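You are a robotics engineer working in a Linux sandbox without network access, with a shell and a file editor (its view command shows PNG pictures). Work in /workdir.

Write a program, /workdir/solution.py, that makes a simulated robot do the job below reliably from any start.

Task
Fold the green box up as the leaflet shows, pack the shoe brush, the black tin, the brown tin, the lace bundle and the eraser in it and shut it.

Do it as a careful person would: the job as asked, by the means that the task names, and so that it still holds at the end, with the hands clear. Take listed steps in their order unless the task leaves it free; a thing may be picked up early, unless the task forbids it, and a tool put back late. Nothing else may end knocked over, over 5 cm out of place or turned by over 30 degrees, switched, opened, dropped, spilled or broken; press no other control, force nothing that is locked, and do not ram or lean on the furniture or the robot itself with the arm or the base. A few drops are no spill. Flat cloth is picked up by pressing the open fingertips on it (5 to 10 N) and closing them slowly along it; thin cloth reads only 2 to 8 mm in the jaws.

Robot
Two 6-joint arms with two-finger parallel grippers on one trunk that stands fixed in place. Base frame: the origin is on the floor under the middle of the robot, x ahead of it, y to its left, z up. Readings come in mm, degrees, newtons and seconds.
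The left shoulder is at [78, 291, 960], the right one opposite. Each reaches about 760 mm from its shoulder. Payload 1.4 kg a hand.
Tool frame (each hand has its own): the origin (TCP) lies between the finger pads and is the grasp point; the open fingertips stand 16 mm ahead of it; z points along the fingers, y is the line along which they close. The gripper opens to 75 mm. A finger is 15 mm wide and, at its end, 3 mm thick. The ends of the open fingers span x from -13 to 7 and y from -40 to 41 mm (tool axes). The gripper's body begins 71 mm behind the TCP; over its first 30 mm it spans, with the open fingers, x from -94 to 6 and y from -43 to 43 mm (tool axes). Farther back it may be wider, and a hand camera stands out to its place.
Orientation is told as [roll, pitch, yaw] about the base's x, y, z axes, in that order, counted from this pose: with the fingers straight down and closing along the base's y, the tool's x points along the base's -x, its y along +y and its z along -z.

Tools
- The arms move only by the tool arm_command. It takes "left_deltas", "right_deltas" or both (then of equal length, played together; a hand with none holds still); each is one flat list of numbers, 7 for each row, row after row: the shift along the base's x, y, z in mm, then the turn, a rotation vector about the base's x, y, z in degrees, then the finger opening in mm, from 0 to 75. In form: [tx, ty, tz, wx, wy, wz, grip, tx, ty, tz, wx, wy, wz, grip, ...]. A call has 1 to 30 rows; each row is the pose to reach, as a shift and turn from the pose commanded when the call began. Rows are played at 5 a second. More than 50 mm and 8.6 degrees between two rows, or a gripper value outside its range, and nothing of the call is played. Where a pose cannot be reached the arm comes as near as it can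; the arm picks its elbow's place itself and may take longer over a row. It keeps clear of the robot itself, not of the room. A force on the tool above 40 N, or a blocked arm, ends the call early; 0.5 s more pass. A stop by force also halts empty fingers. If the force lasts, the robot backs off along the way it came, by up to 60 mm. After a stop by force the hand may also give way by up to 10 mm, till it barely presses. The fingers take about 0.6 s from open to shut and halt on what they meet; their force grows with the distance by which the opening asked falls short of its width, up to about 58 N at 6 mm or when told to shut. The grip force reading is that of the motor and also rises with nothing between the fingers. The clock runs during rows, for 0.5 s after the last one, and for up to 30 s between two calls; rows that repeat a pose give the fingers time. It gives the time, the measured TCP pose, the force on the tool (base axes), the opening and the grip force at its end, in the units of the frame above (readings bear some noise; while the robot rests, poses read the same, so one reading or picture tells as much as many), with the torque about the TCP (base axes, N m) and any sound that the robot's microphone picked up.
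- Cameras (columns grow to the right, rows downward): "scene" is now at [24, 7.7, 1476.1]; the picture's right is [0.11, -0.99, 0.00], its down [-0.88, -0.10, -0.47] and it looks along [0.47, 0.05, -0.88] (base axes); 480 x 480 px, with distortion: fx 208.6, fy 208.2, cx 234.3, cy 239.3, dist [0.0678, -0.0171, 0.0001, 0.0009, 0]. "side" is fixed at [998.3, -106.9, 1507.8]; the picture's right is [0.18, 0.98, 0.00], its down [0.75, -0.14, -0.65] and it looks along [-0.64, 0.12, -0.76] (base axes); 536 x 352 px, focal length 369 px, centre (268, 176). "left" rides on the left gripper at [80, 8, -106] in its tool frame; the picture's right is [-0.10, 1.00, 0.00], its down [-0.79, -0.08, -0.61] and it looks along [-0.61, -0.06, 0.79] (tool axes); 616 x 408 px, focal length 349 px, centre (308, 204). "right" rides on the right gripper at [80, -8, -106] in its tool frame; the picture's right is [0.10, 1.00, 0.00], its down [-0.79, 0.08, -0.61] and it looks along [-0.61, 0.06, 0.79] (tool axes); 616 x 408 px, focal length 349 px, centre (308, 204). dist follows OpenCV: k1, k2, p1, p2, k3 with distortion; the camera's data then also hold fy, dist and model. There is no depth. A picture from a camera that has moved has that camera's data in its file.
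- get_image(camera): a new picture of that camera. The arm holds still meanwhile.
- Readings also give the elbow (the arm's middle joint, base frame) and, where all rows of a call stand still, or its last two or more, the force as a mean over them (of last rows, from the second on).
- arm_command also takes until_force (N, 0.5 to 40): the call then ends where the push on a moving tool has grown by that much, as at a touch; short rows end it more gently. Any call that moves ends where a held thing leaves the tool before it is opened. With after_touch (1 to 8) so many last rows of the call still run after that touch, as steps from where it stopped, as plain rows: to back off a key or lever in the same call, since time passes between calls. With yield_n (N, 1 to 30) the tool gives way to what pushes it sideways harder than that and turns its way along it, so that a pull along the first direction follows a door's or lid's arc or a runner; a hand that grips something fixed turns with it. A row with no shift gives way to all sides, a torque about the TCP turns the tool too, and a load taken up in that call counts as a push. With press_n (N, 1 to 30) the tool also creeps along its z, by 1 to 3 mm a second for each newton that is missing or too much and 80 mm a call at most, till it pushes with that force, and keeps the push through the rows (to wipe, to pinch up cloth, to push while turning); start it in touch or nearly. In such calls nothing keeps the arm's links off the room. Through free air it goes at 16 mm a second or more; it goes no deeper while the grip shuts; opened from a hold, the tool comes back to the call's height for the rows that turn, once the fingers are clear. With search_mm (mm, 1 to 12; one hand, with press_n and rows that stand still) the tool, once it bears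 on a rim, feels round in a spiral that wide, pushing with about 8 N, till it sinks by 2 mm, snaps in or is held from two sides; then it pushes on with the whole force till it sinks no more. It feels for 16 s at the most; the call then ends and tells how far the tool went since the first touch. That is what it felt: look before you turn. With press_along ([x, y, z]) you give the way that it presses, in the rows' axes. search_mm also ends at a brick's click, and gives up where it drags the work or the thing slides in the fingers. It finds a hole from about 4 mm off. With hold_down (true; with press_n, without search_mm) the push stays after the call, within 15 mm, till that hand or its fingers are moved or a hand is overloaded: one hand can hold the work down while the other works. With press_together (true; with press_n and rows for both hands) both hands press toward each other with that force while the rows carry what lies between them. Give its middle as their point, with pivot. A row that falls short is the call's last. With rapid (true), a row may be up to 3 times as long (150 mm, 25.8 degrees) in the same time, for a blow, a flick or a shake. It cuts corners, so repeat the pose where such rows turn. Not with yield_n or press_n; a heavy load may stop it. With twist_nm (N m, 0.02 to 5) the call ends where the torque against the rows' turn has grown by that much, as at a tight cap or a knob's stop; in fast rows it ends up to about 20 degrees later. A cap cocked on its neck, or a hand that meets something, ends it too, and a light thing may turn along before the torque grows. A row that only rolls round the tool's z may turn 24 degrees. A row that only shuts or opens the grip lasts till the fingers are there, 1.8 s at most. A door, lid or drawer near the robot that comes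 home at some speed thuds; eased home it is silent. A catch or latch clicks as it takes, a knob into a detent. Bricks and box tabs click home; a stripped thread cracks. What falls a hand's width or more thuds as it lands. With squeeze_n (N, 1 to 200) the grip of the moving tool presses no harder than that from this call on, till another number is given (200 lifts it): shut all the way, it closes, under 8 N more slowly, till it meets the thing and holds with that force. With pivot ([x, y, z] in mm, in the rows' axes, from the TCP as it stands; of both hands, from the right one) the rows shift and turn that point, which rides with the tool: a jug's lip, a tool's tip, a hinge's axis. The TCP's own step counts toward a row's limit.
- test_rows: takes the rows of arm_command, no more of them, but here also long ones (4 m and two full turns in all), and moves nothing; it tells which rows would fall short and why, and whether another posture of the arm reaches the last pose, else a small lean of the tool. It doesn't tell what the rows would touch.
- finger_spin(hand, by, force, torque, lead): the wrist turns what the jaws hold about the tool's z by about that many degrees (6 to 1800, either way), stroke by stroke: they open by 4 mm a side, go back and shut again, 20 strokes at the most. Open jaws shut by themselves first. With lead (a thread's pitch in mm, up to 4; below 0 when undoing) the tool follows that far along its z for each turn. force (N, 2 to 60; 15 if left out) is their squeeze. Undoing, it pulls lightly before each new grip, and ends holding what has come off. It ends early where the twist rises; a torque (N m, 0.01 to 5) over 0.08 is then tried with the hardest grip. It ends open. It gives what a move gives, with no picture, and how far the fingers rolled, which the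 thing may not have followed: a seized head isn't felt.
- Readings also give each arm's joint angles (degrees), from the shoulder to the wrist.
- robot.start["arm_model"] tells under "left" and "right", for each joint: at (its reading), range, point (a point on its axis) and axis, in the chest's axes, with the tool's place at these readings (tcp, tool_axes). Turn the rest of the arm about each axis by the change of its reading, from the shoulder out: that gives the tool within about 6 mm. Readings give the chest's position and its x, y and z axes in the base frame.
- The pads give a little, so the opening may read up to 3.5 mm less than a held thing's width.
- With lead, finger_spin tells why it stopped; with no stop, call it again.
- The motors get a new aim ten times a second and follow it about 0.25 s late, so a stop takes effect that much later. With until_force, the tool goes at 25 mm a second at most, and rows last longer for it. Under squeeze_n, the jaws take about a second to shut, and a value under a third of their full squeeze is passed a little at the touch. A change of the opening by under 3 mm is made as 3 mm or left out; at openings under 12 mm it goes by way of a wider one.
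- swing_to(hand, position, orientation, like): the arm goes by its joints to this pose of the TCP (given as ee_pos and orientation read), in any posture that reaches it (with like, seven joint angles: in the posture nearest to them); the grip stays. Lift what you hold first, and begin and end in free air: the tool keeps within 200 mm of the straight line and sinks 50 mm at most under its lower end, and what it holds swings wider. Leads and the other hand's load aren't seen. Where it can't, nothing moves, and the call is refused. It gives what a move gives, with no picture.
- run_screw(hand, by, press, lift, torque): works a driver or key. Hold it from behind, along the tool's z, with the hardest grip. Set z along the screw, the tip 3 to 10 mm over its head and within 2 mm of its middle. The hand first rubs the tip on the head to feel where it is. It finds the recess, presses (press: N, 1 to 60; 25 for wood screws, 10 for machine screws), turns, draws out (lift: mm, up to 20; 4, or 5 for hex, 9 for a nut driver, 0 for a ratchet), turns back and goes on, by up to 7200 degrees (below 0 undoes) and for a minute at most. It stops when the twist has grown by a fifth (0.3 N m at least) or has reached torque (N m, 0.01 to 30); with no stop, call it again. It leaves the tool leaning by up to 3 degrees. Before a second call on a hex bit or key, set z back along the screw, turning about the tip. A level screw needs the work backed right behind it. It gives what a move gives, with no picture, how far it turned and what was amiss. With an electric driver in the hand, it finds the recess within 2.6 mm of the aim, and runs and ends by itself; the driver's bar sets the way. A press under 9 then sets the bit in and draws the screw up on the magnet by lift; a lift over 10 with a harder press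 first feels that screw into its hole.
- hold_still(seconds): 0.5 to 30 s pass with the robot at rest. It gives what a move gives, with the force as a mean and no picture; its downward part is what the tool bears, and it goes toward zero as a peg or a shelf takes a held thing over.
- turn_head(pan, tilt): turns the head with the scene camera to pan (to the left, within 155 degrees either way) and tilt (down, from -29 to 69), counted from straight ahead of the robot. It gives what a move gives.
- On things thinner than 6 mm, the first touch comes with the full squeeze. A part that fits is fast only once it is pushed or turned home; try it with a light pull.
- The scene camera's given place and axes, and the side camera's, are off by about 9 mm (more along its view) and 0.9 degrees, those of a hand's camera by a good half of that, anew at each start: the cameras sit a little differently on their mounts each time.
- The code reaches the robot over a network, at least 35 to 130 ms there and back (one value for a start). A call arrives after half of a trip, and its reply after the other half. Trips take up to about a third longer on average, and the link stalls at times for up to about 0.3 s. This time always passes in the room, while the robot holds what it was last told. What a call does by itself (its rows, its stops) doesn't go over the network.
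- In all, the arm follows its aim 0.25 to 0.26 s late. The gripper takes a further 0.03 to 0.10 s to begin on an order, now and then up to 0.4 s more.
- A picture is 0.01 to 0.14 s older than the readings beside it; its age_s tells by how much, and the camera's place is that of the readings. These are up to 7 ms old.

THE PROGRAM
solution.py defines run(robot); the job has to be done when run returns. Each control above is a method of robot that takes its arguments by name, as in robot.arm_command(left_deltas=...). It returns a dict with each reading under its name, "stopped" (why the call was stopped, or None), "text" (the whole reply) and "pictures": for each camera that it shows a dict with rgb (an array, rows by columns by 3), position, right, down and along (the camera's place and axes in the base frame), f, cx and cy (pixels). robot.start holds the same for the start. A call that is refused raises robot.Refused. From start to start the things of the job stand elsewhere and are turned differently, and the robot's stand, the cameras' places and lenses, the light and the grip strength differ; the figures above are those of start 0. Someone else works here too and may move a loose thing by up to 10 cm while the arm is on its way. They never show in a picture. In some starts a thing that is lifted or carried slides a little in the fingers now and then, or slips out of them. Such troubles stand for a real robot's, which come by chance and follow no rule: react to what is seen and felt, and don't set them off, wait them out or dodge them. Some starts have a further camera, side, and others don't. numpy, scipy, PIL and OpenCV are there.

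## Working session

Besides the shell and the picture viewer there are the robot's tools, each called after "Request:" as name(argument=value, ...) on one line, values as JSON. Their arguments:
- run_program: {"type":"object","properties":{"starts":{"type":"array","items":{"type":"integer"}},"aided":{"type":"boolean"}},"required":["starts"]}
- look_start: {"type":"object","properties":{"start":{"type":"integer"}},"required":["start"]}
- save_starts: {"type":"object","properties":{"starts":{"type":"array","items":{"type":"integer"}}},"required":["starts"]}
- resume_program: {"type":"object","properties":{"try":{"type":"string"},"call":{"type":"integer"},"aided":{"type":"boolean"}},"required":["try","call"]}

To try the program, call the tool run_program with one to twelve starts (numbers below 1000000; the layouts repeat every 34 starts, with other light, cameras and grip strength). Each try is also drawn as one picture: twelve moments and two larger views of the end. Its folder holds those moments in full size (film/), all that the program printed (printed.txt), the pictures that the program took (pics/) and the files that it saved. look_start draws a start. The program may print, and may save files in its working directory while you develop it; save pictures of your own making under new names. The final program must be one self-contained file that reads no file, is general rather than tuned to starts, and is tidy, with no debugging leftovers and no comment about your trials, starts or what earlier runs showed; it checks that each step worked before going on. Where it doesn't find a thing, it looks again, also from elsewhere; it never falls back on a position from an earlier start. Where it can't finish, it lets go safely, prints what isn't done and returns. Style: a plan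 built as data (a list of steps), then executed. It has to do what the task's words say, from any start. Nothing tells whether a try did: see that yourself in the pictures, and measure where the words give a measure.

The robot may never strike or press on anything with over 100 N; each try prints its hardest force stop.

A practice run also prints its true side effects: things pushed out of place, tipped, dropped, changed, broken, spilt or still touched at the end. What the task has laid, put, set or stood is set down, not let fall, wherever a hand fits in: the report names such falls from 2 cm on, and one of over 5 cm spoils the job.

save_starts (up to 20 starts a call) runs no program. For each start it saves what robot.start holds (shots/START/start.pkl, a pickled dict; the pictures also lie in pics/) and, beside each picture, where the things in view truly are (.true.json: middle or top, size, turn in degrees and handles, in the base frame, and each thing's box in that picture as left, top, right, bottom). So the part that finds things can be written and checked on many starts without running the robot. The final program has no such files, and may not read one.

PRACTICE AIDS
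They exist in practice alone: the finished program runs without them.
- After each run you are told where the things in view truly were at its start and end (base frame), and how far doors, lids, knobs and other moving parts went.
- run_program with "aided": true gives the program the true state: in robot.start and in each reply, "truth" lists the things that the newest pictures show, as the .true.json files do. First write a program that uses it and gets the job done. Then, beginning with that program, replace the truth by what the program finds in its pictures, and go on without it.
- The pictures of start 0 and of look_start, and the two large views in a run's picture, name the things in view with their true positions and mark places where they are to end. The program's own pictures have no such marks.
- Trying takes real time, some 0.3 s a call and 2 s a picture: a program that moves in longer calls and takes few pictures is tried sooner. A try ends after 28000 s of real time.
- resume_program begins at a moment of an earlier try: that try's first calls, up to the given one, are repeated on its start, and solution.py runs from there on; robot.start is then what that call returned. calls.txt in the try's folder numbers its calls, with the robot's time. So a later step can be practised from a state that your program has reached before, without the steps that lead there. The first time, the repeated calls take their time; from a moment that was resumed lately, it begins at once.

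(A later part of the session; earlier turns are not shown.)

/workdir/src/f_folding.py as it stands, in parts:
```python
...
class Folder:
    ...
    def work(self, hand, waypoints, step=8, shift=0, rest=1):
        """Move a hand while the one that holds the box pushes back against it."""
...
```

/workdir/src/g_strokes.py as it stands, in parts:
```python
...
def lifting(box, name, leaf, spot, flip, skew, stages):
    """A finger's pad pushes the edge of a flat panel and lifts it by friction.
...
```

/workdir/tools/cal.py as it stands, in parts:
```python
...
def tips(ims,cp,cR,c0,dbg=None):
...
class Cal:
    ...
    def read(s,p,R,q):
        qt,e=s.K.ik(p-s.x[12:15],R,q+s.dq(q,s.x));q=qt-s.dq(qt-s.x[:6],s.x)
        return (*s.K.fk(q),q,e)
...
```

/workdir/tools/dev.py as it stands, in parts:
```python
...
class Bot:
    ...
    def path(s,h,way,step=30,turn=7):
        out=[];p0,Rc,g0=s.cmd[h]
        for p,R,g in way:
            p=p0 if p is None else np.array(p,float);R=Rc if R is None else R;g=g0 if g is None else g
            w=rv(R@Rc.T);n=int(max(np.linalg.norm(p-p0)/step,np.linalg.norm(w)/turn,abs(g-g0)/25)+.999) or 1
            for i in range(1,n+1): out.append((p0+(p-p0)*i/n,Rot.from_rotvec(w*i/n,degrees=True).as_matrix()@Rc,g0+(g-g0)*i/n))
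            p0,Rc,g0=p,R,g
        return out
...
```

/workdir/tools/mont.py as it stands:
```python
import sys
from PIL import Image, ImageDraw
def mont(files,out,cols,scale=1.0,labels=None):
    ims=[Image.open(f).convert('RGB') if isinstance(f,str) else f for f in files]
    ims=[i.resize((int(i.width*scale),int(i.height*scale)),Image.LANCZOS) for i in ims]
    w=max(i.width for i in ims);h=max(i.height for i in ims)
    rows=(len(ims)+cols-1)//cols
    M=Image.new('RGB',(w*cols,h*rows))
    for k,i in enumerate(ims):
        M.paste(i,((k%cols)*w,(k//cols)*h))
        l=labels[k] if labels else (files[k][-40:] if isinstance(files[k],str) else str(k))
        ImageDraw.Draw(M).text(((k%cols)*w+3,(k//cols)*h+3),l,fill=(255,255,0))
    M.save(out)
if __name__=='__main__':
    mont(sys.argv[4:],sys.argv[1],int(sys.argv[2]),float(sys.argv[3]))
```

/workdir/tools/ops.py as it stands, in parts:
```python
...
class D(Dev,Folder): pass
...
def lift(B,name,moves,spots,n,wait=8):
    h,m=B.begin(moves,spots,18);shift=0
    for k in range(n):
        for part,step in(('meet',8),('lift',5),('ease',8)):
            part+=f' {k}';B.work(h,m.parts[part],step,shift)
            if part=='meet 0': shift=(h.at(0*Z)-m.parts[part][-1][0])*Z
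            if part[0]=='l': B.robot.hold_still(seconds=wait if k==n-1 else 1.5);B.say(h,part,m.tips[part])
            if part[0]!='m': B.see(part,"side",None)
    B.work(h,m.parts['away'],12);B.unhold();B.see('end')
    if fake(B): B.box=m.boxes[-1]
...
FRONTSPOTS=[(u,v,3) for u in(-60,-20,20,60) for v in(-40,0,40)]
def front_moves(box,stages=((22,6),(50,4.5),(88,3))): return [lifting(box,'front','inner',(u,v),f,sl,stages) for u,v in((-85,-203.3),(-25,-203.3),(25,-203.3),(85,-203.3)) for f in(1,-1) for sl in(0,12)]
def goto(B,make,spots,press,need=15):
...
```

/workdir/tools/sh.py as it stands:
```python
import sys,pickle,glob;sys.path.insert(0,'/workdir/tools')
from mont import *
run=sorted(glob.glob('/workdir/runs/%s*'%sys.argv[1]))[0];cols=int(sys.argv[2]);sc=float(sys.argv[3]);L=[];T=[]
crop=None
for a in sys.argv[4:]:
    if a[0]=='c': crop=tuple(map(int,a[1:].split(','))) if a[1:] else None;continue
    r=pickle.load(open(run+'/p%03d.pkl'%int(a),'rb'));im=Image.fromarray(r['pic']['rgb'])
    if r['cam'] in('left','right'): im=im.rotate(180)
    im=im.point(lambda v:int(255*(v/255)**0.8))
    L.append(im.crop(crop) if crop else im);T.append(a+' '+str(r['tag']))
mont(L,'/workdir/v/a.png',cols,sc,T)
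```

Request:
resume_program(try="041_start12", call=163, aided=true)

```text
start 12: the program ran to its end; ended at 479 s after 35 calls; force stops 0; side effects: none; picture: runs/042_start12/film.png
truly, at the start (base frame, mm): green box middle [339.0, 81.0, 741.0], turned 39.0 degrees; shoe brush middle [586.0, -159.0, 760.0], turned -49.0 degrees; green box inside top [338.0, 82.0, 743.0], turned 39.0 degrees; black tin middle [628.0, -63.0, 759.0], turned -49.0 degrees; brown tin middle [687.0, -131.0, 759.0], turned -49.0 degrees; lace bundle middle [484.0, -194.0, 758.0], turned -49.0 degrees; eraser middle [548.0, -268.0, 759.0], turned -49.0 degrees; green box left side middle [239.0, 0.0, 741.0], turned to 0.0 degrees (shut 90.0, open 0.0); green box back wall middle [264.0, 173.0, 741.0], turned to -0.0 degrees (shut 90.0, open 0.0); green box left back ear middle [165.0, 92.0, 741.0], turned to 0.0 degrees (shut 90.0, open 0.0); green box left front ear middle [313.0, -91.0, 741.0], turned to -0.0 degrees (shut 90.0, open 0.0); green box front wall middle [413.0, -11.0, 741.0], turned to -0.0 degrees (shut 90.0, open 0.0); green box right side middle [438.0, 161.0, 741.0], turned to 0.0 degrees (shut 90.0, open 0.0); green box right back ear middle [364.0, 253.0, 741.0], turned to 0.0 degrees (shut 90.0, open 0.0); green box lid middle [193.0, 261.0, 741.0], turned to 0.0 degrees (shut 90.0, open 0.0); green box wall top middle [432.0, -34.0, 741.0], turned to -0.0 degrees (shut 90.0, open 0.0)
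truly, at the end (base frame, mm): green box middle [346.0, 108.0, 741.0], turned 47.0 degrees; shoe brush middle [586.0, -159.0, 760.0], turned -49.0 degrees; green box inside top [344.0, 110.0, 743.0], turned 47.0 degrees; black tin middle [628.0, -63.0, 759.0], turned -49.0 degrees; brown tin middle [687.0, -131.0, 759.0], turned -49.0 degrees; lace bundle middle [484.0, -194.0, 758.0], turned -49.0 degrees; eraser middle [548.0, -268.0, 759.0], turned -49.0 degrees; green box left side middle [274.0, 31.0, 768.0], turned to 81.1 degrees (shut 90.0, open 0.0); green box left front ear middle [359.0, -9.0, 772.0], turned to 86.0 degrees (shut 90.0, open 0.0); green box left back ear middle [187.0, 111.0, 768.0], turned to -1.1 degrees (shut 90.0, open 0.0); green box back wall middle [259.0, 189.0, 742.0], turned to 0.0 degrees (shut 90.0, open 0.0); green box front wall middle [432.0, 28.0, 742.0], turned to 0.1 degrees (shut 90.0, open 0.0); green box wall top middle [454.0, 7.0, 742.0], turned to 0.1 degrees (shut 90.0, open 0.0); green box inner wall middle [476.0, -13.0, 742.0], turned to 0.1 degrees (shut 90.0, open 0.0); green box right back ear middle [331.0, 225.0, 772.0], turned to 86.1 degrees (shut 90.0, open 0.0); green box right side middle [417.0, 185.0, 768.0], turned to 82.5 degrees (shut 90.0, open 0.0)
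truly, parts that move: green box left side turns from 90 (shut) to 0 (open) degrees: 0 at the start, 0 to 86 on the way, 81.1 at the end; green box back wall turns from 90 (shut) to 0 (open) degrees: -0 at the start, -1.3 to 0.2 on the way, 0 at the end; green box left back ear turns from 90 (shut) to 0 (open) degrees: 0 at the start, -1.3 to 0 on the way, -1.1 at the end; green box left front ear turns from 90 (shut) to 0 (open) degrees: -0 at the start, -1.6 to 145.6 on the way, 86 at the end; green box front wall turns from 90 (shut) to 0 (open) degrees: -0 at the start, -1.7 to 0.4 on the way, 0.1 at the end; green box right side turns from 90 (shut) to 0 (open) degrees: 0 at the start, 0 to 87.3 on the way, 82.5 at the end; green box right back ear turns from 90 (shut) to 0 (open) degrees: 0 at the start, -1.1 to 145.6 on the way, 86.1 at the end; green box lid turns from 90 (shut) to 0 (open) degrees: 0 at the start, -0.1 to 0.2 on the way, 0 at the end
resumed 0.4
#1  346.0 111.0 62.0 (0, 742.0) right back ear=86.3 left front ear=86.3 right=82.9 right front ear=86.6
  survey 0 -> 28 [346. 111.  42.]
#2 slid 345.0 109.0 47.0 (0, 742.0) left front ear=86.1 right back ear=86.2 right front ear=86.3
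   plan 23.8 right (array([ -85. , -203.3]), -1, 0) (array([-60.,   0.,   3.]), np.int64(415))
lift 0 r at [ -89.8 -148.4   57.2] err [-4.8 39.8 -0.2] rot [7.  1.7 0.2] push [ 0.   0.1 -0.4] g 50.2 #3 lift 0 345.0 109.0 47.0 (0, 741.0) left=81.2 left front ear=86.1 left back ear=-1.1 right back ear=86.2 right=82.6
#4 ease 0 345.0 109.0 47.0 (0, 741.0) left=81.2 left front ear=86.1 left back ear=-1.1 right back ear=86.2 right=82.6
lift 1 r at [ -86.5 -129.8   97.5] err [-1.5 21.5  1.1] rot [4.3 0.6 0.3] push [ 0.  -0.5 -0.2] g 50.2 #5 lift 1 345.0 109.0 47.0 (0, 741.0) left=81.2 left front ear=86.1 left back ear=-1.1 right back ear=86.1 right=82.6
#6 ease 1 345.0 109.0 47.0 (0, 741.0) left=81.2 left front ear=86.1 left back ear=-1.1 right back ear=86.1 right=82.6
lift 2 r at [-86.3 -67.7 101. ] err [-1.3 16.2 -1.1] rot [3.1 0.2 0.2] push [-0.  -0.3  0.4] g 50.2 #7 lift 2 346.0 109.0 47.0 (0, 741.0) left=81.2 left front ear=86.0 left back ear=-1.1 right back ear=86.1 right=82.6 right front ear=86.3
#8 ease 2 346.0 109.0 47.0 (0, 741.0) left=81.1 left front ear=86.0 left back ear=-1.1 right back ear=86.1 right=82.6
#9 end 346.0 108.0 47.0 (0, 741.0) left=81.1 left front ear=86.0 left back ear=-1.1 right back ear=86.1 right=82.5
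```

```bash
cd /workdir; cat runs/042_start12/calls.txt | sed -n '163,185p' | cut -c1-60; python3 - <<'E'
s=open('tools/ops.py').read()
s=s.replace("if part=='meet 0': shift=(h.at(0*Z)-m.parts[part][-1][0])*Z","if part=='meet 0': shift=(h.at(0*Z)-m.parts[part][-1][0])*Z;B.say(h,part,m.tips[part]);B.see(part,h.name,[])")
s=s.replace("stages=((22,6),(50,4.5),(88,3))","stages=((22,9),(50,6),(88,4))")
s=s.replace("if part[0]!='m': B.see(part,\"side\",None)","if part[0]!='m': B.see(part,'side',[name,'top','inner'])")
open('tools/ops.py','w').write(s)
E
python3 tools/sh.py 042 2 1.6 c200,60,480,300 2 3
```

```text
163 387.0 s get_image
164 387.1 s get_image
165 396.9 s arm_command
166 401.7 s arm_command
167 406.4 s arm_command
168 407.8 s arm_command
169 409.6 s arm_command
170 412.2 s arm_command
171 414.4 s arm_command
172 414.6 s get_image
173 419.5 s arm_command
174 423.9 s arm_command
175 425.4 s arm_command
176 427.6 s arm_command
177 429.8 s arm_command
178 433.7 s arm_command
179 435.8 s hold_still
180 435.9 s get_image
181 438.7 s arm_command
182 438.8 s get_image
183 440.4 s arm_command
184 445.9 s arm_command
185 448.0 s hold_still
```

View /workdir/v/a.png

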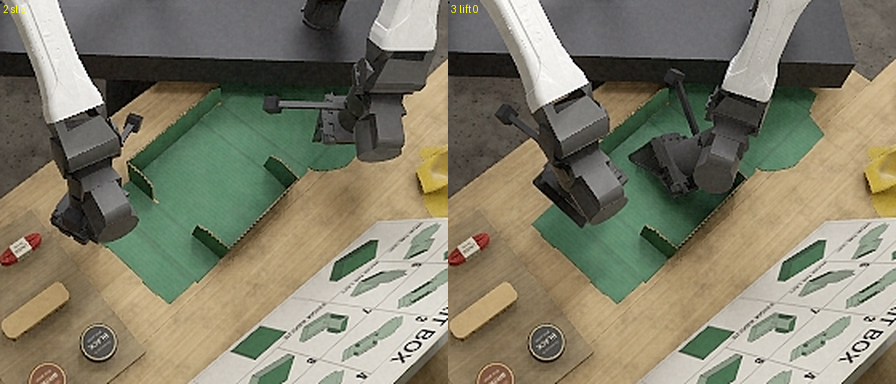

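```bash
cd /workdir; cat > solution.py <<'E'
import sys;sys.path.insert(0,'/workdir/tools')
from ops import *
def run(robot):
    B=D(robot,12);B.see(show=[])
    lift(B,'front',front_moves(B.box),FRONTSPOTS,3)
E
```

```text
(no output)
```

Request:
resume_program(try="042_start12", call=172, aided=true)

```text
start 12: the program ran to its end; ended at 480 s after 28 calls; force stops 0; side effects: none; picture: runs/043_start12/film.png
truly, at the start (base frame, mm): green box middle [339.0, 81.0, 741.0], turned 39.0 degrees; shoe brush middle [586.0, -159.0, 760.0], turned -49.0 degrees; green box inside top [338.0, 82.0, 743.0], turned 39.0 degrees; black tin middle [628.0, -63.0, 759.0], turned -49.0 degrees; brown tin middle [687.0, -131.0, 759.0], turned -49.0 degrees; lace bundle middle [484.0, -194.0, 758.0], turned -49.0 degrees; eraser middle [548.0, -268.0, 759.0], turned -49.0 degrees; green box left side middle [239.0, 0.0, 741.0], turned to 0.0 degrees (shut 90.0, open 0.0); green box back wall middle [264.0, 173.0, 741.0], turned to -0.0 degrees (shut 90.0, open 0.0); green box left back ear middle [165.0, 92.0, 741.0], turned to 0.0 degrees (shut 90.0, open 0.0); green box left front ear middle [313.0, -91.0, 741.0], turned to -0.0 degrees (shut 90.0, open 0.0); green box front wall middle [413.0, -11.0, 741.0], turned to -0.0 degrees (shut 90.0, open 0.0); green box right side middle [438.0, 161.0, 741.0], turned to 0.0 degrees (shut 90.0, open 0.0); green box right back ear middle [364.0, 253.0, 741.0], turned to 0.0 degrees (shut 90.0, open 0.0); green box lid middle [193.0, 261.0, 741.0], turned to 0.0 degrees (shut 90.0, open 0.0); green box wall top middle [432.0, -34.0, 741.0], turned to -0.0 degrees (shut 90.0, open 0.0)
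truly, at the end (base frame, mm): green box middle [346.0, 108.0, 741.0], turned 47.0 degrees; shoe brush middle [586.0, -159.0, 760.0], turned -49.0 degrees; green box inside top [345.0, 109.0, 743.0], turned 47.0 degrees; black tin middle [628.0, -63.0, 759.0], turned -49.0 degrees; brown tin middle [687.0, -131.0, 759.0], turned -49.0 degrees; lace bundle middle [484.0, -194.0, 758.0], turned -49.0 degrees; eraser middle [548.0, -268.0, 759.0], turned -49.0 degrees; green box left side middle [271.0, 28.0, 767.0], turned to 72.0 degrees (shut 90.0, open 0.0); green box left front ear middle [363.0, -28.0, 774.0], turned to 53.7 degrees (shut 90.0, open 0.0); green box left back ear middle [185.0, 108.0, 767.0], turned to -1.1 degrees (shut 90.0, open 0.0); green box back wall middle [259.0, 189.0, 741.0], turned to 0.0 degrees (shut 90.0, open 0.0); green box front wall middle [432.0, 28.0, 742.0], turned to 0.0 degrees (shut 90.0, open 0.0); green box wall top middle [454.0, 7.0, 742.0], turned to -0.1 degrees (shut 90.0, open 0.0); green box inner wall middle [476.0, -13.0, 742.0], turned to 0.1 degrees (shut 90.0, open 0.0); green box right back ear middle [332.0, 225.0, 772.0], turned to 86.1 degrees (shut 90.0, open 0.0); green box right side middle [417.0, 185.0, 768.0], turned to 82.5 degrees (shut 90.0, open 0.0)
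truly, parts that move: green box left side turns from 90 (shut) to 0 (open) degrees: 0 at the start, 0 to 81.4 on the way, 72 at the end; green box back wall turns from 90 (shut) to 0 (open) degrees: -0 at the start, -0 to 0.1 on the way, 0 at the end; green box left back ear turns from 90 (shut) to 0 (open) degrees: 0 at the start, -1.1 to 0 on the way, -1.1 at the end; green box left front ear turns from 90 (shut) to 0 (open) degrees: -0 at the start, -0 to 86.3 on the way, 53.7 at the end; green box front wall turns from 90 (shut) to 0 (open) degrees: -0 at the start, -0.5 to 0.6 on the way, 0 at the end; green box right side turns from 90 (shut) to 0 (open) degrees: 0 at the start, 0 to 82.9 on the way, 82.5 at the end; green box right back ear turns from 90 (shut) to 0 (open) degrees: 0 at the start, 0 to 86.3 on the way, 86.1 at the end; green box lid turns from 90 (shut) to 0 (open) degrees: 0 at the start, 0 to 0.1 on the way, 0 at the end
resumed 0.5
#1  345.0 109.0 47.0 (0, 742.0) left front ear=86.1 right back ear=86.2 right front ear=86.3
   plan 21.8 right (array([ -85. , -203.3]), -1, 0) (array([-60.,   0.,   3.]), np.int64(415))
meet 0 r at [ -86.6 -199.1    0.5] err [-1.6  4.2  0.5] rot [ 1.4  0.1 -0.5] push [-0.   8.1 -3.4] g 51.0 #2 meet 0 345.0 109.0 47.0 (0, 741.0) left=81.2 left front ear=86.1 left back ear=-1.1 right back ear=86.2 right=82.6
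lift 0 r at [ -91.8 -132.2   54.2] err [-6.8 56.  -2.9] rot [9.7 2.4 0.2] push [-0.2  0.1 -0.5] g 50.2 #3 lift 0 345.0 109.0 47.0 (0, 741.0) front=0.6 top=-0.6 inner=-0.6
#4 ease 0 345.0 109.0 47.0 (0, 741.0) inner=-0.6 top=-0.6 front=0.6
lift 1 r at [ -85.9 -127.5   97. ] err [-0.9 23.7  0.9] rot [4.7 0.4 0.3] push [-0.1 -0.6 -0.6] g 50.2 #5 lift 1 346.0 109.0 47.0 (0, 741.0) front=0.0 top=-0.1 inner=0.1
#6 ease 1 346.0 109.0 47.0 (0, 741.0) inner=0.1 top=-0.1 front=0.0
lift 2 r at [-85.7 -66.2 102. ] err [-0.  16.9  0.2] rot [ 3.  -0.1  0.4] push [-0.2 -0.4 -0.1] g 50.2 #7 lift 2 346.0 108.0 47.0 (0, 741.0) front=0.0 top=-0.1
#8 ease 2 346.0 108.0 47.0 (0, 741.0) top=-0.1 inner=0.1 front=0.0
#9 end 346.0 108.0 47.0 (0, 741.0) left=72.0 left front ear=53.7 left back ear=-1.1 right back ear=86.1 right=82.5
```

```bash
cd /workdir; python3 tools/sh.py 043 1 1.5 2; grep -n "" runs/043_start12/calls.txt | sed -n '172,184p'
```

```text
172:172 414.6 s get_image
173:173 414.7 s get_image
174:174 419.7 s arm_command
175:175 424.2 s arm_command
176:176 425.6 s arm_command
177:177 427.8 s arm_command
178:178 430.2 s arm_command
179:179 430.3 s get_image
180:180 434.4 s arm_command
181:181 436.5 s hold_still
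182:182 436.6 s get_image
183:183 439.6 s arm_command
184:184 439.7 s get_image
```

View /workdir/v/a.png

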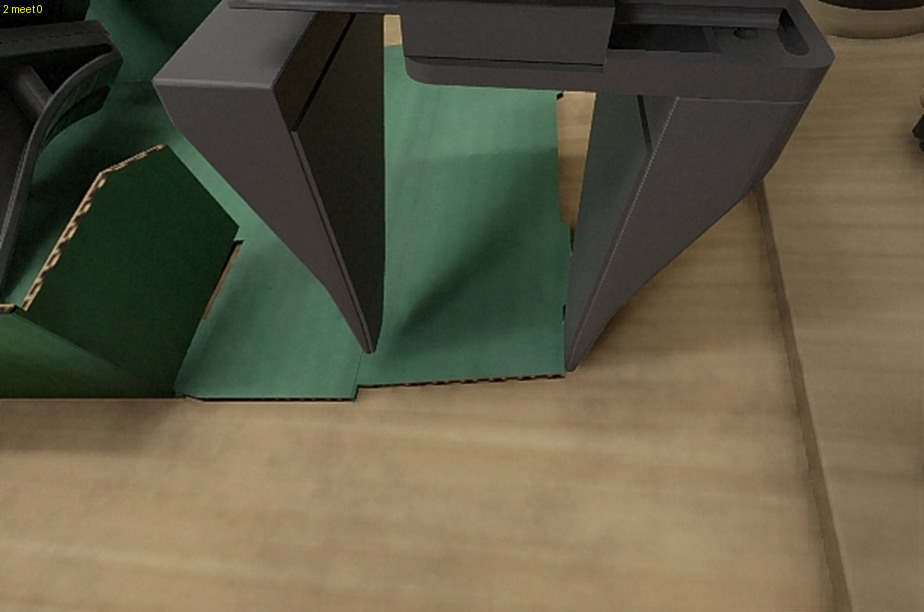

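```bash
cd /workdir; cat > solution.py <<'E'
import sys;sys.path.insert(0,'/workdir/tools')
from ops import *
def run(robot):
    B=D(robot,12);h=B.right
    m=lifting(B.box,'front','inner',(-85,-203.3),-1,0,((22,9),));tip=m.tips['meet 0']
    p,R,g,w=m.parts['meet 0'][-1];out=-B.box.R[:,1]
    for dz,f in((0,-1.5),(0,0),(1.5,0),(3,0.3),(5,.6),(8,1),(12,1.5)):
        B.work(h,[way(p+R@tip+dz*Z,R,g,-9*out+f*Z,tip)]);B.say(h,f'{dz} {f}',tip);B.see('',h.name,['front','top','inner'])
E
```

```text
(no output)
```

Request:
resume_program(try="043_start12", call=179, aided=true)

```text
start 12: the program ran to its end; ended at 438 s after 14 calls; force stops 0; side effects: kit box is still touched; kit box inner is still touched; picture: runs/044_start12/film.png
truly, at the start (base frame, mm): green box middle [339.0, 81.0, 741.0], turned 39.0 degrees; shoe brush middle [586.0, -159.0, 760.0], turned -49.0 degrees; green box inside top [338.0, 82.0, 743.0], turned 39.0 degrees; black tin middle [628.0, -63.0, 759.0], turned -49.0 degrees; brown tin middle [687.0, -131.0, 759.0], turned -49.0 degrees; lace bundle middle [484.0, -194.0, 758.0], turned -49.0 degrees; eraser middle [548.0, -268.0, 759.0], turned -49.0 degrees; green box left side middle [239.0, 0.0, 741.0], turned to 0.0 degrees (shut 90.0, open 0.0); green box back wall middle [264.0, 173.0, 741.0], turned to -0.0 degrees (shut 90.0, open 0.0); green box left back ear middle [165.0, 92.0, 741.0], turned to 0.0 degrees (shut 90.0, open 0.0); green box left front ear middle [313.0, -91.0, 741.0], turned to -0.0 degrees (shut 90.0, open 0.0); green box front wall middle [413.0, -11.0, 741.0], turned to -0.0 degrees (shut 90.0, open 0.0); green box right side middle [438.0, 161.0, 741.0], turned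 to 0.0 degrees (shut 90.0, open 0.0); green box right back ear middle [364.0, 253.0, 741.0], turned to 0.0 degrees (shut 90.0, open 0.0); green box lid middle [193.0, 261.0, 741.0], turned to 0.0 degrees (shut 90.0, open 0.0); green box wall top middle [432.0, -34.0, 741.0], turned to -0.0 degrees (shut 90.0, open 0.0)
truly, at the end (base frame, mm): green box middle [345.0, 109.0, 741.0], turned 47.0 degrees; shoe brush middle [586.0, -159.0, 760.0], turned -49.0 degrees; green box inside top [344.0, 110.0, 743.0], turned 47.0 degrees; black tin middle [628.0, -63.0, 759.0], turned -49.0 degrees; brown tin middle [687.0, -131.0, 759.0], turned -49.0 degrees; lace bundle middle [484.0, -194.0, 758.0], turned -49.0 degrees; eraser middle [548.0, -268.0, 759.0], turned -49.0 degrees; green box left side middle [273.0, 32.0, 768.0], turned to 81.2 degrees (shut 90.0, open 0.0); green box left front ear middle [359.0, -8.0, 772.0], turned to 86.1 degrees (shut 90.0, open 0.0); green box inner wall middle [474.0, -11.0, 753.0], turned to 3.1 degrees (shut 90.0, open 0.0); green box wall top middle [453.0, 8.0, 747.0], turned to 3.6 degrees (shut 90.0, open 0.0); green box front wall middle [432.0, 28.0, 744.0], turned to 5.1 degrees (shut 90.0, open 0.0); green box left back ear middle [187.0, 112.0, 768.0], turned to -1.1 degrees (shut 90.0, open 0.0); green box back wall middle [259.0, 190.0, 741.0], turned to 0.1 degrees (shut 90.0, open 0.0); green box right back ear middle [331.0, 226.0, 772.0], turned to 86.2 degrees (shut 90.0, open 0.0); green box right side middle [417.0, 186.0, 768.0], turned to 82.6 degrees (shut 90.0, open 0.0)
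truly, parts that move: green box left side turns from 90 (shut) to 0 (open) degrees: 0 at the start, 0 to 81.2 on the way, 81.2 at the end; green box back wall turns from 90 (shut) to 0 (open) degrees: -0 at the start, -0 to 0.1 on the way, 0.1 at the end; green box left back ear turns from 90 (shut) to 0 (open) degrees: 0 at the start, -1.1 to 0 on the way, -1.1 at the end; green box left front ear turns from 90 (shut) to 0 (open) degrees: -0 at the start, -0 to 86.1 on the way, 86.1 at the end; green box front wall turns from 90 (shut) to 0 (open) degrees: -0 at the start, -0 to 5.1 on the way, 5.1 at the end; green box right side turns from 90 (shut) to 0 (open) degrees: 0 at the start, 0 to 82.6 on the way, 82.6 at the end; green box right back ear turns from 90 (shut) to 0 (open) degrees: 0 at the start, 0 to 86.2 on the way, 86.2 at the end; green box lid turns from 90 (shut) to 0 (open) degrees: 0 at the start, 0 to 0 on the way, 0 at the end
resumed 0.3
0 -1.5 r at [ -86.5 -199.2    0.4] err [-1.5  4.1  0.4] rot [ 1.4  0.1 -0.4] push [-0.   8.1 -1.9] g 51.0 #1  345.0 109.0 47.0 (0, 741.0) inner=0.2 top=-0.2 front=0.0
0 0 r at [ -86.4 -199.4    0.6] err [-1.4  3.9  0.6] rot [ 1.3 -0.  -0.6] push [-0.1  8.1 -0.4] g 51.0 #2  345.0 109.0 47.0 (0, 741.0) inner=0.2 top=-0.2 front=0.0
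1.5 0 r at [ -86.3 -199.4    1.1] err [-1.3  3.9 -0.4] rot [ 1.2 -0.  -0.3] push [-0.1  8.2  0. ] g 51.0 #3  345.0 109.0 47.0 (0, 741.0) inner=0.2 top=-0.2 front=0.1
3 0.3 r at [ -86.4 -199.3    1.9] err [-1.4  4.  -1.1] rot [ 1.2  0.  -0.3] push [-0.1  8.2  0.6] g 51.0 #4  345.0 109.0 47.0 (0, 741.0) inner=0.2 top=-0.2 front=0.4
5 0.6 r at [ -86.4 -199.6    5.6] err [-1.4  3.7  0.6] rot [ 0.7  0.4 -0.2] push [0.1 8.3 0.2] g 51.0 #5  345.0 109.0 47.0 (0, 741.0) inner=0.2 top=0.4 front=2.1
8 1 r at [ -86.2 -199.1   11. ] err [-1.2  4.2  3. ] rot [ 0.7  0.2 -0.2] push [ 0.1  8.3 -0.3] g 51.0 #6  345.0 109.0 47.0 (0, 741.0) inner=1.5 top=1.9 front=3.4
12 1.5 r at [ -86.6 -198.7   17.2] err [-1.6  4.6  5.2] rot [ 0.7  0.4 -0.1] push [ 0.2  8.2 -0.6] g 50.8 #7  345.0 109.0 47.0 (0, 741.0) inner=3.1 top=3.6 front=5.1
```

```bash
cd /workdir; cat > solution.py <<'E'
import sys;sys.path.insert(0,'/workdir/tools')
from ops import *
def run(robot):
    B=D(robot,12);h=B.right
    m=lifting(B.box,'front','inner',(-85,-203.3),-1,0,((22,9),(50,6),(88,4)));tip=m.tips['meet 0']
    for p,R,g,w in m.parts['meet 0'][-1:]+m.parts['lift 0']: print((p+R@tip-B.box.origin)@B.box.R,w[:3]@B.box.R)
    W=m.parts['lift 0']
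    B.work(h,W[:2],5);B.say(h,'a',tip);B.see('',h.name,['front','top','inner'])
    B.work(h,W[2:],5);B.say(h,'b',tip);B.see('',h.name,['front','top','inner'])
E
```

```text
(no output)
```

Request:
resume_program(try="043_start12", call=179, aided=true)

```text
start 12: the program ran to its end; ended at 436 s after 4 calls; force stops 0; side effects: kit box is still touched; picture: runs/045_start12/film.png
truly, at the start (base frame, mm): green box middle [339.0, 81.0, 741.0], turned 39.0 degrees; shoe brush middle [586.0, -159.0, 760.0], turned -49.0 degrees; green box inside top [338.0, 82.0, 743.0], turned 39.0 degrees; black tin middle [628.0, -63.0, 759.0], turned -49.0 degrees; brown tin middle [687.0, -131.0, 759.0], turned -49.0 degrees; lace bundle middle [484.0, -194.0, 758.0], turned -49.0 degrees; eraser middle [548.0, -268.0, 759.0], turned -49.0 degrees; green box left side middle [239.0, 0.0, 741.0], turned to 0.0 degrees (shut 90.0, open 0.0); green box back wall middle [264.0, 173.0, 741.0], turned to -0.0 degrees (shut 90.0, open 0.0); green box left back ear middle [165.0, 92.0, 741.0], turned to 0.0 degrees (shut 90.0, open 0.0); green box left front ear middle [313.0, -91.0, 741.0], turned to -0.0 degrees (shut 90.0, open 0.0); green box front wall middle [413.0, -11.0, 741.0], turned to -0.0 degrees (shut 90.0, open 0.0); green box right side middle [438.0, 161.0, 741.0], turned to 0.0 degrees (shut 90.0, open 0.0); green box right back ear middle [364.0, 253.0, 741.0], turned to 0.0 degrees (shut 90.0, open 0.0); green box lid middle [193.0, 261.0, 741.0], turned to 0.0 degrees (shut 90.0, open 0.0); green box wall top middle [432.0, -34.0, 741.0], turned to -0.0 degrees (shut 90.0, open 0.0)
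truly, at the end (base frame, mm): green box middle [345.0, 109.0, 741.0], turned 47.0 degrees; shoe brush middle [586.0, -159.0, 760.0], turned -49.0 degrees; green box inside top [344.0, 110.0, 743.0], turned 47.0 degrees; black tin middle [628.0, -63.0, 759.0], turned -49.0 degrees; brown tin middle [687.0, -131.0, 759.0], turned -49.0 degrees; lace bundle middle [484.0, -194.0, 758.0], turned -49.0 degrees; eraser middle [548.0, -268.0, 759.0], turned -49.0 degrees; green box left side middle [273.0, 32.0, 768.0], turned to 81.2 degrees (shut 90.0, open 0.0); green box left front ear middle [359.0, -8.0, 772.0], turned to 86.1 degrees (shut 90.0, open 0.0); green box left back ear middle [187.0, 112.0, 768.0], turned to -1.1 degrees (shut 90.0, open 0.0); green box front wall middle [432.0, 28.0, 742.0], turned to 0.2 degrees (shut 90.0, open 0.0); green box wall top middle [454.0, 8.0, 742.0], turned to 6.2 degrees (shut 90.0, open 0.0); green box back wall middle [259.0, 190.0, 742.0], turned to 0.1 degrees (shut 90.0, open 0.0); green box inner wall middle [475.0, -12.0, 745.0], turned to -1.6 degrees (shut 90.0, open 0.0); green box right back ear middle [331.0, 226.0, 772.0], turned to 86.2 degrees (shut 90.0, open 0.0); green box right side middle [417.0, 186.0, 768.0], turned to 82.6 degrees (shut 90.0, open 0.0)
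truly, parts that move: green box left side turns from 90 (shut) to 0 (open) degrees: 0 at the start, 0 to 81.2 on the way, 81.2 at the end; green box back wall turns from 90 (shut) to 0 (open) degrees: -0 at the start, -0 to 0.1 on the way, 0.1 at the end; green box left back ear turns from 90 (shut) to 0 (open) degrees: 0 at the start, -1.1 to 0 on the way, -1.1 at the end; green box left front ear turns from 90 (shut) to 0 (open) degrees: -0 at the start, -0 to 86.1 on the way, 86.1 at the end; green box front wall turns from 90 (shut) to 0 (open) degrees: -0 at the start, -0 to 3.8 on the way, 0.2 at the end; green box right side turns from 90 (shut) to 0 (open) degrees: 0 at the start, 0 to 82.6 on the way, 82.6 at the end; green box right back ear turns from 90 (shut) to 0 (open) degrees: 0 at the start, 0 to 86.2 on the way, 86.2 at the end; green box lid turns from 90 (shut) to 0 (open) degrees: 0 at the start, 0 to 0 on the way, 0 at the end
resumed 0.6
[ -85.  -203.3    0. ] [ 0.  9. -3.]
[ -85.  -203.3   -0. ] [-0.   9.   0.1]
[ -85.  -202.7   13.3] [-0.   9.  -0.3]
[ -85.  -200.3   26.3] [-0.   9.1 -0.7]
[ -85.  -196.2   38.9] [-0.   9.2 -1.1]
[ -85.  -192.    48.5] [-0.   9.3 -1.3]
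[ -85.  -188.1   56. ] [-0.   9.4 -1.7]
a r at [ -86.2 -199.    12.4] err [-1.2  3.6 -0.9] rot [ 1.2  0.1 -0.4] push [-0.   8.2 -0.1] g 51.0 #1  345.0 109.0 47.0 (0, 741.0) inner=2.0 top=2.4 front=3.8
b r at [ -84.  -137.1   59.7] err [ 1.  51.   3.7] rot [8.2 0.6 1.1] push [-0.9  1.3 -3.1] g 50.2 #2  345.0 109.0 47.0 (0, 741.0) front=0.2 top=6.2 inner=-1.6
```

```bash
cd /workdir; cat > solution.py <<'E'
import sys;sys.path.insert(0,'/workdir/tools')
from ops import *
def run(robot):
    B=D(robot,12);h=B.right
    m=lifting(B.box,'front','inner',(-85,-203.3),-1,0,((22,9),));tip=m.tips['meet 0']
    p,R,g,w=m.parts['meet 0'][-1];V=B.box.R[:,1];p=p+R@tip
    for dv,dz,fv,fz in((0,0,7,0),(0,6,6,0.3),(1,13,5,.5),(2,20,4.5,.6),(3.5,28,4.5,.6),(6,36,4.5,.5),(9,44,4.5,.3),(14,54,4.5,0),(20,64,4.5,0),(28,74,4.5,0)):
        B.work(h,[way(p+dv*V+dz*Z,R,g,fv*V+fz*Z,tip)],3);B.say(h,f'{dz}',tip);B.see('','side',['front','top','inner'])
        if B.box.folds['front']<.3 and dz>10: break
E
```

```text
(no output)
```

Request:
resume_program(try="043_start12", call=179, aided=true)

```text
start 12: the program ran to its end; ended at 438 s after 10 calls; force stops 0; side effects: kit box is still touched; picture: runs/046_start12/film.png
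truly, at the start (base frame, mm): green box middle [339.0, 81.0, 741.0], turned 39.0 degrees; shoe brush middle [586.0, -159.0, 760.0], turned -49.0 degrees; green box inside top [338.0, 82.0, 743.0], turned 39.0 degrees; black tin middle [628.0, -63.0, 759.0], turned -49.0 degrees; brown tin middle [687.0, -131.0, 759.0], turned -49.0 degrees; lace bundle middle [484.0, -194.0, 758.0], turned -49.0 degrees; eraser middle [548.0, -268.0, 759.0], turned -49.0 degrees; green box left side middle [239.0, 0.0, 741.0], turned to 0.0 degrees (shut 90.0, open 0.0); green box back wall middle [264.0, 173.0, 741.0], turned to -0.0 degrees (shut 90.0, open 0.0); green box left back ear middle [165.0, 92.0, 741.0], turned to 0.0 degrees (shut 90.0, open 0.0); green box left front ear middle [313.0, -91.0, 741.0], turned to -0.0 degrees (shut 90.0, open 0.0); green box front wall middle [413.0, -11.0, 741.0], turned to -0.0 degrees (shut 90.0, open 0.0); green box right side middle [438.0, 161.0, 741.0], turned to 0.0 degrees (shut 90.0, open 0.0); green box right back ear middle [364.0, 253.0, 741.0], turned to 0.0 degrees (shut 90.0, open 0.0); green box lid middle [193.0, 261.0, 741.0], turned to 0.0 degrees (shut 90.0, open 0.0); green box wall top middle [432.0, -34.0, 741.0], turned to -0.0 degrees (shut 90.0, open 0.0)
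truly, at the end (base frame, mm): green box middle [345.0, 109.0, 741.0], turned 47.0 degrees; shoe brush middle [586.0, -159.0, 760.0], turned -49.0 degrees; green box inside top [344.0, 110.0, 743.0], turned 47.0 degrees; black tin middle [628.0, -63.0, 759.0], turned -49.0 degrees; brown tin middle [687.0, -131.0, 759.0], turned -49.0 degrees; lace bundle middle [484.0, -194.0, 758.0], turned -49.0 degrees; eraser middle [548.0, -268.0, 759.0], turned -49.0 degrees; green box left side middle [273.0, 32.0, 768.0], turned to 81.2 degrees (shut 90.0, open 0.0); green box left front ear middle [359.0, -8.0, 772.0], turned to 86.1 degrees (shut 90.0, open 0.0); green box wall top middle [453.0, 8.0, 742.0], turned to 0.3 degrees (shut 90.0, open 0.0); green box inner wall middle [475.0, -12.0, 742.0], turned to 0.5 degrees (shut 90.0, open 0.0); green box front wall middle [432.0, 28.0, 742.0], turned to 0.1 degrees (shut 90.0, open 0.0); green box left back ear middle [187.0, 112.0, 768.0], turned to -1.1 degrees (shut 90.0, open 0.0); green box back wall middle [259.0, 190.0, 742.0], turned to 0.1 degrees (shut 90.0, open 0.0); green box right back ear middle [331.0, 226.0, 772.0], turned to 86.2 degrees (shut 90.0, open 0.0); green box right side middle [417.0, 186.0, 768.0], turned to 82.6 degrees (shut 90.0, open 0.0)
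truly, parts that move: green box left side turns from 90 (shut) to 0 (open) degrees: 0 at the start, 0 to 81.2 on the way, 81.2 at the end; green box back wall turns from 90 (shut) to 0 (open) degrees: -0 at the start, -0 to 0.1 on the way, 0.1 at the end; green box left back ear turns from 90 (shut) to 0 (open) degrees: 0 at the start, -1.1 to 0 on the way, -1.1 at the end; green box left front ear turns from 90 (shut) to 0 (open) degrees: -0 at the start, -0 to 86.1 on the way, 86.1 at the end; green box front wall turns from 90 (shut) to 0 (open) degrees: -0 at the start, -0 to 6.7 on the way, 0.1 at the end; green box right side turns from 90 (shut) to 0 (open) degrees: 0 at the start, 0 to 82.6 on the way, 82.6 at the end; green box right back ear turns from 90 (shut) to 0 (open) degrees: 0 at the start, 0 to 86.2 on the way, 86.2 at the end; green box lid turns from 90 (shut) to 0 (open) degrees: 0 at the start, 0 to 0 on the way, 0 at the end
resumed 0.6
0 r at [ -86.7 -199.6    0.7] err [-1.7  3.7  0.7] rot [ 1.2 -0.2 -0.5] push [-0.1  6.2 -0.3] g 50.8 #1  345.0 109.0 47.0 (0, 741.0) inner=0.2 top=-0.2 front=0.0
6 r at [ -86.5 -200.     5.8] err [-1.5  3.3 -0.2] rot [ 1.   0.2 -0.4] push [0.1 5.3 0.2] g 50.5 #2  345.0 109.0 47.0 (0, 741.0) inner=0.2 top=0.5 front=2.2
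13 r at [ -86.3 -199.4   14.3] err [-1.3  2.9  1.3] rot [ 0.5  0.3 -0.1] push [ 0.2  4.5 -0.1] g 50.5 #3  345.0 109.0 47.0 (0, 741.0) inner=2.0 top=2.5 front=4.8
20 r at [ -86.4 -198.1   21. ] err [-1.4  3.2  1. ] rot [ 0.5  0.5 -0.1] push [0.2 4.  0.1] g 50.5 #4  345.0 109.0 47.0 (0, 741.0) inner=3.5 top=4.1 front=6.7
28 r at [ -85.  -178.6   29.7] err [-0.  21.2  1.7] rot [3.4 0.7 0.4] push [-0.1  1.  -0.5] g 50.2 #5  345.0 109.0 47.0 (0, 741.0) top=0.3 inner=0.5 front=0.1
```

```bash
cd /workdir; cat > solution.py <<'E'
import sys;sys.path.insert(0,'/workdir/tools')
from ops import *
def run(robot):
    B=D(robot,12);h=B.right
    m=lifting(B.box,'front','inner',(-85,-203.3),-1,0,((22,9),));tip=m.tips['meet 0']
    p,R,g,w=m.parts['meet 0'][-1];V=B.box.R[:,1];p=p+R@tip
    for dv,dz,fv,fz in((0,0,7,0),(1,13,7,0),(2,18,7,0),(2,22,7,0),(3,26,7,0),(4,30,7,0),(5,34,7,-.1),(7,38,7,-.3),(9,44,7,-.5),(14,54,7,-1),(20,64,6,-1)):
        B.work(h,[way(p+dv*V+dz*Z,R,g,fv*V+fz*Z,tip)],3);B.say(h,f'{dz}',tip);B.see('','right',[])
        print('     ',[B.box.folds[k] for k in('front','top','inner')],(B.box.on('inner',(-85,-203.3,-1.5))-B.box.origin)@B.box.R)
        if B.box.folds['inner']<1 and dz>15: break
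E
```

```text
(no output)
```

Request:
resume_program(try="043_start12", call=179, aided=true)

```text
start 12: the program ran to its end; ended at 445 s after 20 calls; force stops 0; side effects: kit box is still touched; picture: runs/047_start12/film.png
truly, at the start (base frame, mm): green box middle [339.0, 81.0, 741.0], turned 39.0 degrees; shoe brush middle [586.0, -159.0, 760.0], turned -49.0 degrees; green box inside top [338.0, 82.0, 743.0], turned 39.0 degrees; black tin middle [628.0, -63.0, 759.0], turned -49.0 degrees; brown tin middle [687.0, -131.0, 759.0], turned -49.0 degrees; lace bundle middle [484.0, -194.0, 758.0], turned -49.0 degrees; eraser middle [548.0, -268.0, 759.0], turned -49.0 degrees; green box left side middle [239.0, 0.0, 741.0], turned to 0.0 degrees (shut 90.0, open 0.0); green box back wall middle [264.0, 173.0, 741.0], turned to -0.0 degrees (shut 90.0, open 0.0); green box left back ear middle [165.0, 92.0, 741.0], turned to 0.0 degrees (shut 90.0, open 0.0); green box left front ear middle [313.0, -91.0, 741.0], turned to -0.0 degrees (shut 90.0, open 0.0); green box front wall middle [413.0, -11.0, 741.0], turned to -0.0 degrees (shut 90.0, open 0.0); green box right side middle [438.0, 161.0, 741.0], turned to 0.0 degrees (shut 90.0, open 0.0); green box right back ear middle [364.0, 253.0, 741.0], turned to 0.0 degrees (shut 90.0, open 0.0); green box lid middle [193.0, 261.0, 741.0], turned to 0.0 degrees (shut 90.0, open 0.0); green box wall top middle [432.0, -34.0, 741.0], turned to -0.0 degrees (shut 90.0, open 0.0)
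truly, at the end (base frame, mm): green box middle [345.0, 109.0, 741.0], turned 47.0 degrees; shoe brush middle [586.0, -159.0, 760.0], turned -49.0 degrees; green box inside top [344.0, 110.0, 743.0], turned 47.0 degrees; black tin middle [628.0, -63.0, 759.0], turned -49.0 degrees; brown tin middle [687.0, -131.0, 759.0], turned -49.0 degrees; lace bundle middle [484.0, -194.0, 758.0], turned -49.0 degrees; eraser middle [548.0, -268.0, 759.0], turned -49.0 degrees; green box left side middle [273.0, 32.0, 768.0], turned to 81.2 degrees (shut 90.0, open 0.0); green box left front ear middle [359.0, -9.0, 772.0], turned to 86.1 degrees (shut 90.0, open 0.0); green box left back ear middle [187.0, 112.0, 768.0], turned to -1.1 degrees (shut 90.0, open 0.0); green box front wall middle [432.0, 28.0, 742.0], turned to 0.6 degrees (shut 90.0, open 0.0); green box wall top middle [453.0, 8.0, 742.0], turned to -0.6 degrees (shut 90.0, open 0.0); green box back wall middle [259.0, 190.0, 741.0], turned to 0.1 degrees (shut 90.0, open 0.0); green box inner wall middle [475.0, -12.0, 742.0], turned to -0.6 degrees (shut 90.0, open 0.0); green box right back ear middle [331.0, 226.0, 772.0], turned to 86.1 degrees (shut 90.0, open 0.0); green box right side middle [417.0, 186.0, 768.0], turned to 82.6 degrees (shut 90.0, open 0.0)
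truly, parts that move: green box left side turns from 90 (shut) to 0 (open) degrees: 0 at the start, 0 to 81.2 on the way, 81.2 at the end; green box back wall turns from 90 (shut) to 0 (open) degrees: -0 at the start, -0 to 0.1 on the way, 0.1 at the end; green box left back ear turns from 90 (shut) to 0 (open) degrees: 0 at the start, -1.1 to 0 on the way, -1.1 at the end; green box left front ear turns from 90 (shut) to 0 (open) degrees: -0 at the start, -0 to 86.1 on the way, 86.1 at the end; green box front wall turns from 90 (shut) to 0 (open) degrees: -0 at the start, -0 to 13.2 on the way, 0.6 at the end; green box right side turns from 90 (shut) to 0 (open) degrees: 0 at the start, 0 to 82.6 on the way, 82.6 at the end; green box right back ear turns from 90 (shut) to 0 (open) degrees: 0 at the start, 0 to 86.2 on the way, 86.1 at the end; green box lid turns from 90 (shut) to 0 (open) degrees: 0 at the start, 0 to 0 on the way, 0 at the end
 push [ 0.2  6.5 -0.2] g 50.8 #2  345.0 109.0 47.0 (0, 741.0) left=81.2 left front ear=86.1 inner=1.9 top=2.3 front=4.1 left back ear=-1.1 right back ear=86.2 right=82.6
      [4.1, 2.3, 1.9] [ -85.  -202.8   12.1]
18 r at [ -86.4 -198.6   17.9] err [-1.4  2.7 -0.1] rot [0.5 0.5 0.1] push [ 0.2  6.6 -0.2] g 50.8 #3  345.0 109.0 47.0 (0, 741.0) left=81.2 left front ear=86.1 inner=3.2 top=3.6 front=5.5 left back ear=-1.1 right back ear=86.2 right=82.6
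      [5.5, 3.6, 3.2] [ -85.  -202.1   17.3]
22 r at [ -86.4 -197.8   22.1] err [-1.4  3.5  0.1] rot [0.5 0.5 0.2] push [ 0.2  6.5 -0.3] g 50.8 #4  345.0 109.0 47.0 (0, 741.0) left=81.2 left front ear=86.1 inner=4.1 top=4.6 front=6.7 left back ear=-1.1 right back ear=86.2 right=82.6
      [6.7, 4.6, 4.1] [ -85.  -201.3   21.4]
26 r at [ -86.6 -196.6   27.2] err [-1.6  3.7  1.2] rot [0.5 0.5 0.2] push [ 0.2  6.4 -0.7] g 50.8 #5  345.0 109.0 47.0 (0, 741.0) left=81.2 left front ear=86.1 inner=5.3 top=6.0 front=8.2 left back ear=-1.1 right back ear=86.2 right=82.6
      [8.2, 6.0, 5.3] [ -85.  -200.1   26.7]
30 r at [ -86.6 -195.3   31.6] err [-1.6  4.   1.6] rot [0.5 0.6 0.1] push [ 0.2  6.4 -0.8] g 50.8 #6  345.0 109.0 47.0 (0, 741.0) left=81.2 left front ear=86.1 inner=6.6 top=7.3 front=9.3 left back ear=-1.1 right back ear=86.2 right=82.6
      [9.3, 7.3, 6.6] [ -85.  -198.7   31.1]
34 r at [ -86.5 -194.    35.1] err [-1.5  4.3  1.1] rot [0.6 0.8 0.1] push [ 0.3  6.3 -0.8] g 50.8 #7  345.0 109.0 47.0 (0, 741.0) left=81.2 left front ear=86.1 inner=7.2 top=8.0 front=10.4 left back ear=-1.1 right back ear=86.2 right=82.6
      [10.4, 8.0, 7.2] [ -85.  -197.6   34.3]
38 r at [ -86.6 -192.5   39.2] err [-1.6  3.8  1.2] rot [0.6 0.8 0.1] push [ 0.4  6.4 -1.1] g 50.8 #8  345.0 109.0 47.0 (0, 741.0) left=81.2 left front ear=86.1 inner=8.5 top=9.4 front=11.7 left back ear=-1.1 right back ear=86.1 right=82.6
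      [11.7, 9.4, 8.5] [ -85.  -195.7   39. ]
44 r at [ -86.8 -190.5   44. ] err [-1.8  3.8 -0. ] rot [0.6 0.8 0.1] push [ 0.3  6.4 -0.8] g 50.8 #9  345.0 109.0 47.0 (0, 741.0) left=81.2 left front ear=86.1 inner=9.5 top=10.4 left back ear=-1.1 front=13.2 right back ear=86.1 right=82.6
      [13.2, 10.4, 9.5] [ -85.  -193.7   43.4]
54 r at [ -89.7 -147.1   52.4] err [-4.7 42.2 -1.6] rot [7.2 1.9 0.4] push [-0.   0.1 -0.7] g 50.2 #10  345.0 109.0 47.0 (0, 741.0) left=81.2 left front ear=86.1 left back ear=-1.1 front=0.6 top=-0.6 inner=-0.6 right back ear=86.1 right=82.6
      [0.6, -0.6, -0.6] [ -85.  -203.3    0. ]
```

```bash
cd /workdir; for r in 030 031 032 033 034 035 036 037 038 039; do echo == $r; grep -E "lift|ease|meet" runs/${r}_*/printed.txt | cut -c1-190 | head -8; done
```

```text
== 030
== 031
meet l at [152.2 -33.2  -0.1] err [-2.2  1.8 -0.1] rot [-0.   0.7  0.4] push [-10.7  -0.1  -3.5] g 50.8 #2  339.0 81.0 39.0 (0, 741.0) right=-0.0
lift l at [ 69.7 -12.   16. ] err [-80.3  23.   -6.7] rot [ 5.5 14.8 -2.5] push [-1.  -0.3 -0.8] g 49.9 #3  342.0 85.0 39.0 (0, 741.0) right=0.1
== 032
== 033
lift 0 l at [151.2 -70.6  14.6] err [-1.6 -0.6  0.1] rot [-0.2  0.7  0.1] push [-10.4   0.2   1.7] g 51.0 #2 lift 0 339.0 81.0 39.0 (0, 741.0) right=15.5
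#3 ease 0 339.0 81.0 39.0 (0, 741.0) right=1.4
lift 1 l at [142.1 -69.7  37. ] err [ 2.1  0.3 -0.6] rot [-0.2 -0.5  0.1] push [-7.3  0.2  2.2] g 50.5 #4 lift 1 339.0 81.0 39.0 (0, 741.0) right=40.2
#5 ease 1 339.0 81.0 39.0 (0, 741.0) right=18.2
lift 2 l at [ 71.1 -68.3  28.1] err [7.  1.7 7.8] rot [ 0.4 -1.3  0.4] push [-2.7 -0.5 -6.3] g 50.2 #6 lift 2 339.0 81.0 39.0 (0, 741.0) right front ear=-9.9 right=139.4
#7 ease 2 339.0 81.0 39.0 (0, 741.0) right front ear=-0.9 right=82.4
   !! ['right hand out of reach, approached as far as the arm can: row 1 (row 1: the arm would meet the other arm; short by 29.0 mm and 0.0 degrees)']
    lift(B,name,moves,[(-s*u,v,3) for u in(0,40) for v in(-60,-20,20,60)],3)
== 034
31 left hand would fall short: row 1 (row 1: the arm would meet the other arm; short by 190.0 mm and 78.0 degrees; another posture of the arm reaches the last pose)
right hand would fall short: row 1 (row 1: the arm would meet the other arm; short by 164.0 mm and 95.0 degrees; no clear posture reaches the last pose from here; it does with the tool turne
-11 right hand would fall short: row 1 (row 1: the arm would meet the other arm; short by 28.0 mm and 3.0 degrees; no clear posture reaches the last pose from here)
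-7 right hand would fall short: row 1 (row 1: the arm would meet the other arm; short by 99.0 mm and 21.0 degrees; no clear posture reaches the last pose from here; it does with the tool tur
25 left hand would fall short: row 1 (row 1: the arm would meet the other arm; short by 100.0 mm and 47.0 degrees; another posture of the arm reaches the last pose)
== 035
== 036
right hand would fall short: row 2 (row 2: the arm would meet the other arm; short by 41.0 mm and 0.0 degrees; another posture of the arm reaches the last pose)
right hand would fall short: row 2 (row 2: the arm would meet the other arm; short by 50.0 mm and 0.0 degrees; another posture of the arm reaches the last pose)
right hand would fall short: row 2 (row 2: the arm would meet the other arm; short by 80.0 mm and 0.0 degrees; no clear posture reaches the last pose from here; it does with the tool turned 
== 037
== 038
lift 0 l at [149.4   0.4  19. ] err [-2.6  0.4  1.3] rot [0.1 1.  0.5] push [-10.3   0.1   1.2] g 51.3 #3 lift 0 336.0 113.0 54.0 (0, 741.0) right=19.9
#4 ease 0 336.0 113.0 54.0 (0, 741.0) right=4.5
lift 1 l at [139.8   0.5  38.7] err [-0.2  0.5  0.5] rot [-0.2 -0.  -0.2] push [-6.8  0.1  1.6] g 51.0 #5 lift 1 336.0 113.0 54.0 (0, 741.0) right=43.5
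#6 ease 1 336.0 113.0 54.0 (0, 741.0) right=18.9
lift 2 l at [70.4  1.3 29.1] err [6.3 1.3 8.1] rot [ 0.3 -1.6  0.3] push [-2.9 -0.4 -8.1] g 50.8 #7 lift 2 336.0 113.0 54.0 (0, 741.0) right=139.5 right back ear=-10.1 right front ear=-10.1
#8 ease 2 336.0 113.0 54.0 (0, 741.0) right=82.5 right back ear=-1.2 right front ear=-1.1
    lift(B,name,moves,[(-s*u,v,3) for u in(0,40) for v in(-60,-20,20,60)],3)
  File "/workdir/tools/ops.py", line 5, in lift
== 039
lift 0 r at [-149.2  -72.7   22.4] err [ 2.8 -2.7  3.2] rot [-0.6 -0.2  0.1] push [11.5  0.6  0.6] g 51.3 #3 lift 0 346.0 110.0 62.0 (0, 741.0) right=82.2 left=22.8 right front ear=-1.1 righ
#4 ease 0 346.0 110.0 62.0 (0, 741.0) right=82.2 left=7.7 right front ear=-1.1 right back ear=-1.1
lift 1 r at [-125.5  -70.8   49.4] err [15.7 -3.3  9.6] rot [-0.7 -3.3 -0.1] push [ 5.7  0.2 -1. ] g 50.8 #5 lift 1 347.0 110.0 62.0 (0, 741.0) right=82.2 left=64.1 right front ear=-1.1 righ
#6 ease 1 347.0 110.0 62.0 (0, 741.0) right=82.2 left=33.0 right front ear=-1.1 right back ear=-1.1
lift 2 r at [-72.4 -70.4  30.4] err [-6.7 -2.4  7.9] rot [-0.2  1.5 -0.1] push [ 3.7  0.7 -7.3] g 50.8 #7 lift 2 347.0 110.0 62.0 (0, 741.0) left front ear=-6.0 right=82.2 left=137.6 right f
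#8 ease 2 347.0 110.0 62.0 (0, 741.0) left front ear=-1.3 right=82.2 left=81.3 right front ear=-1.1 right back ear=-1.1
```

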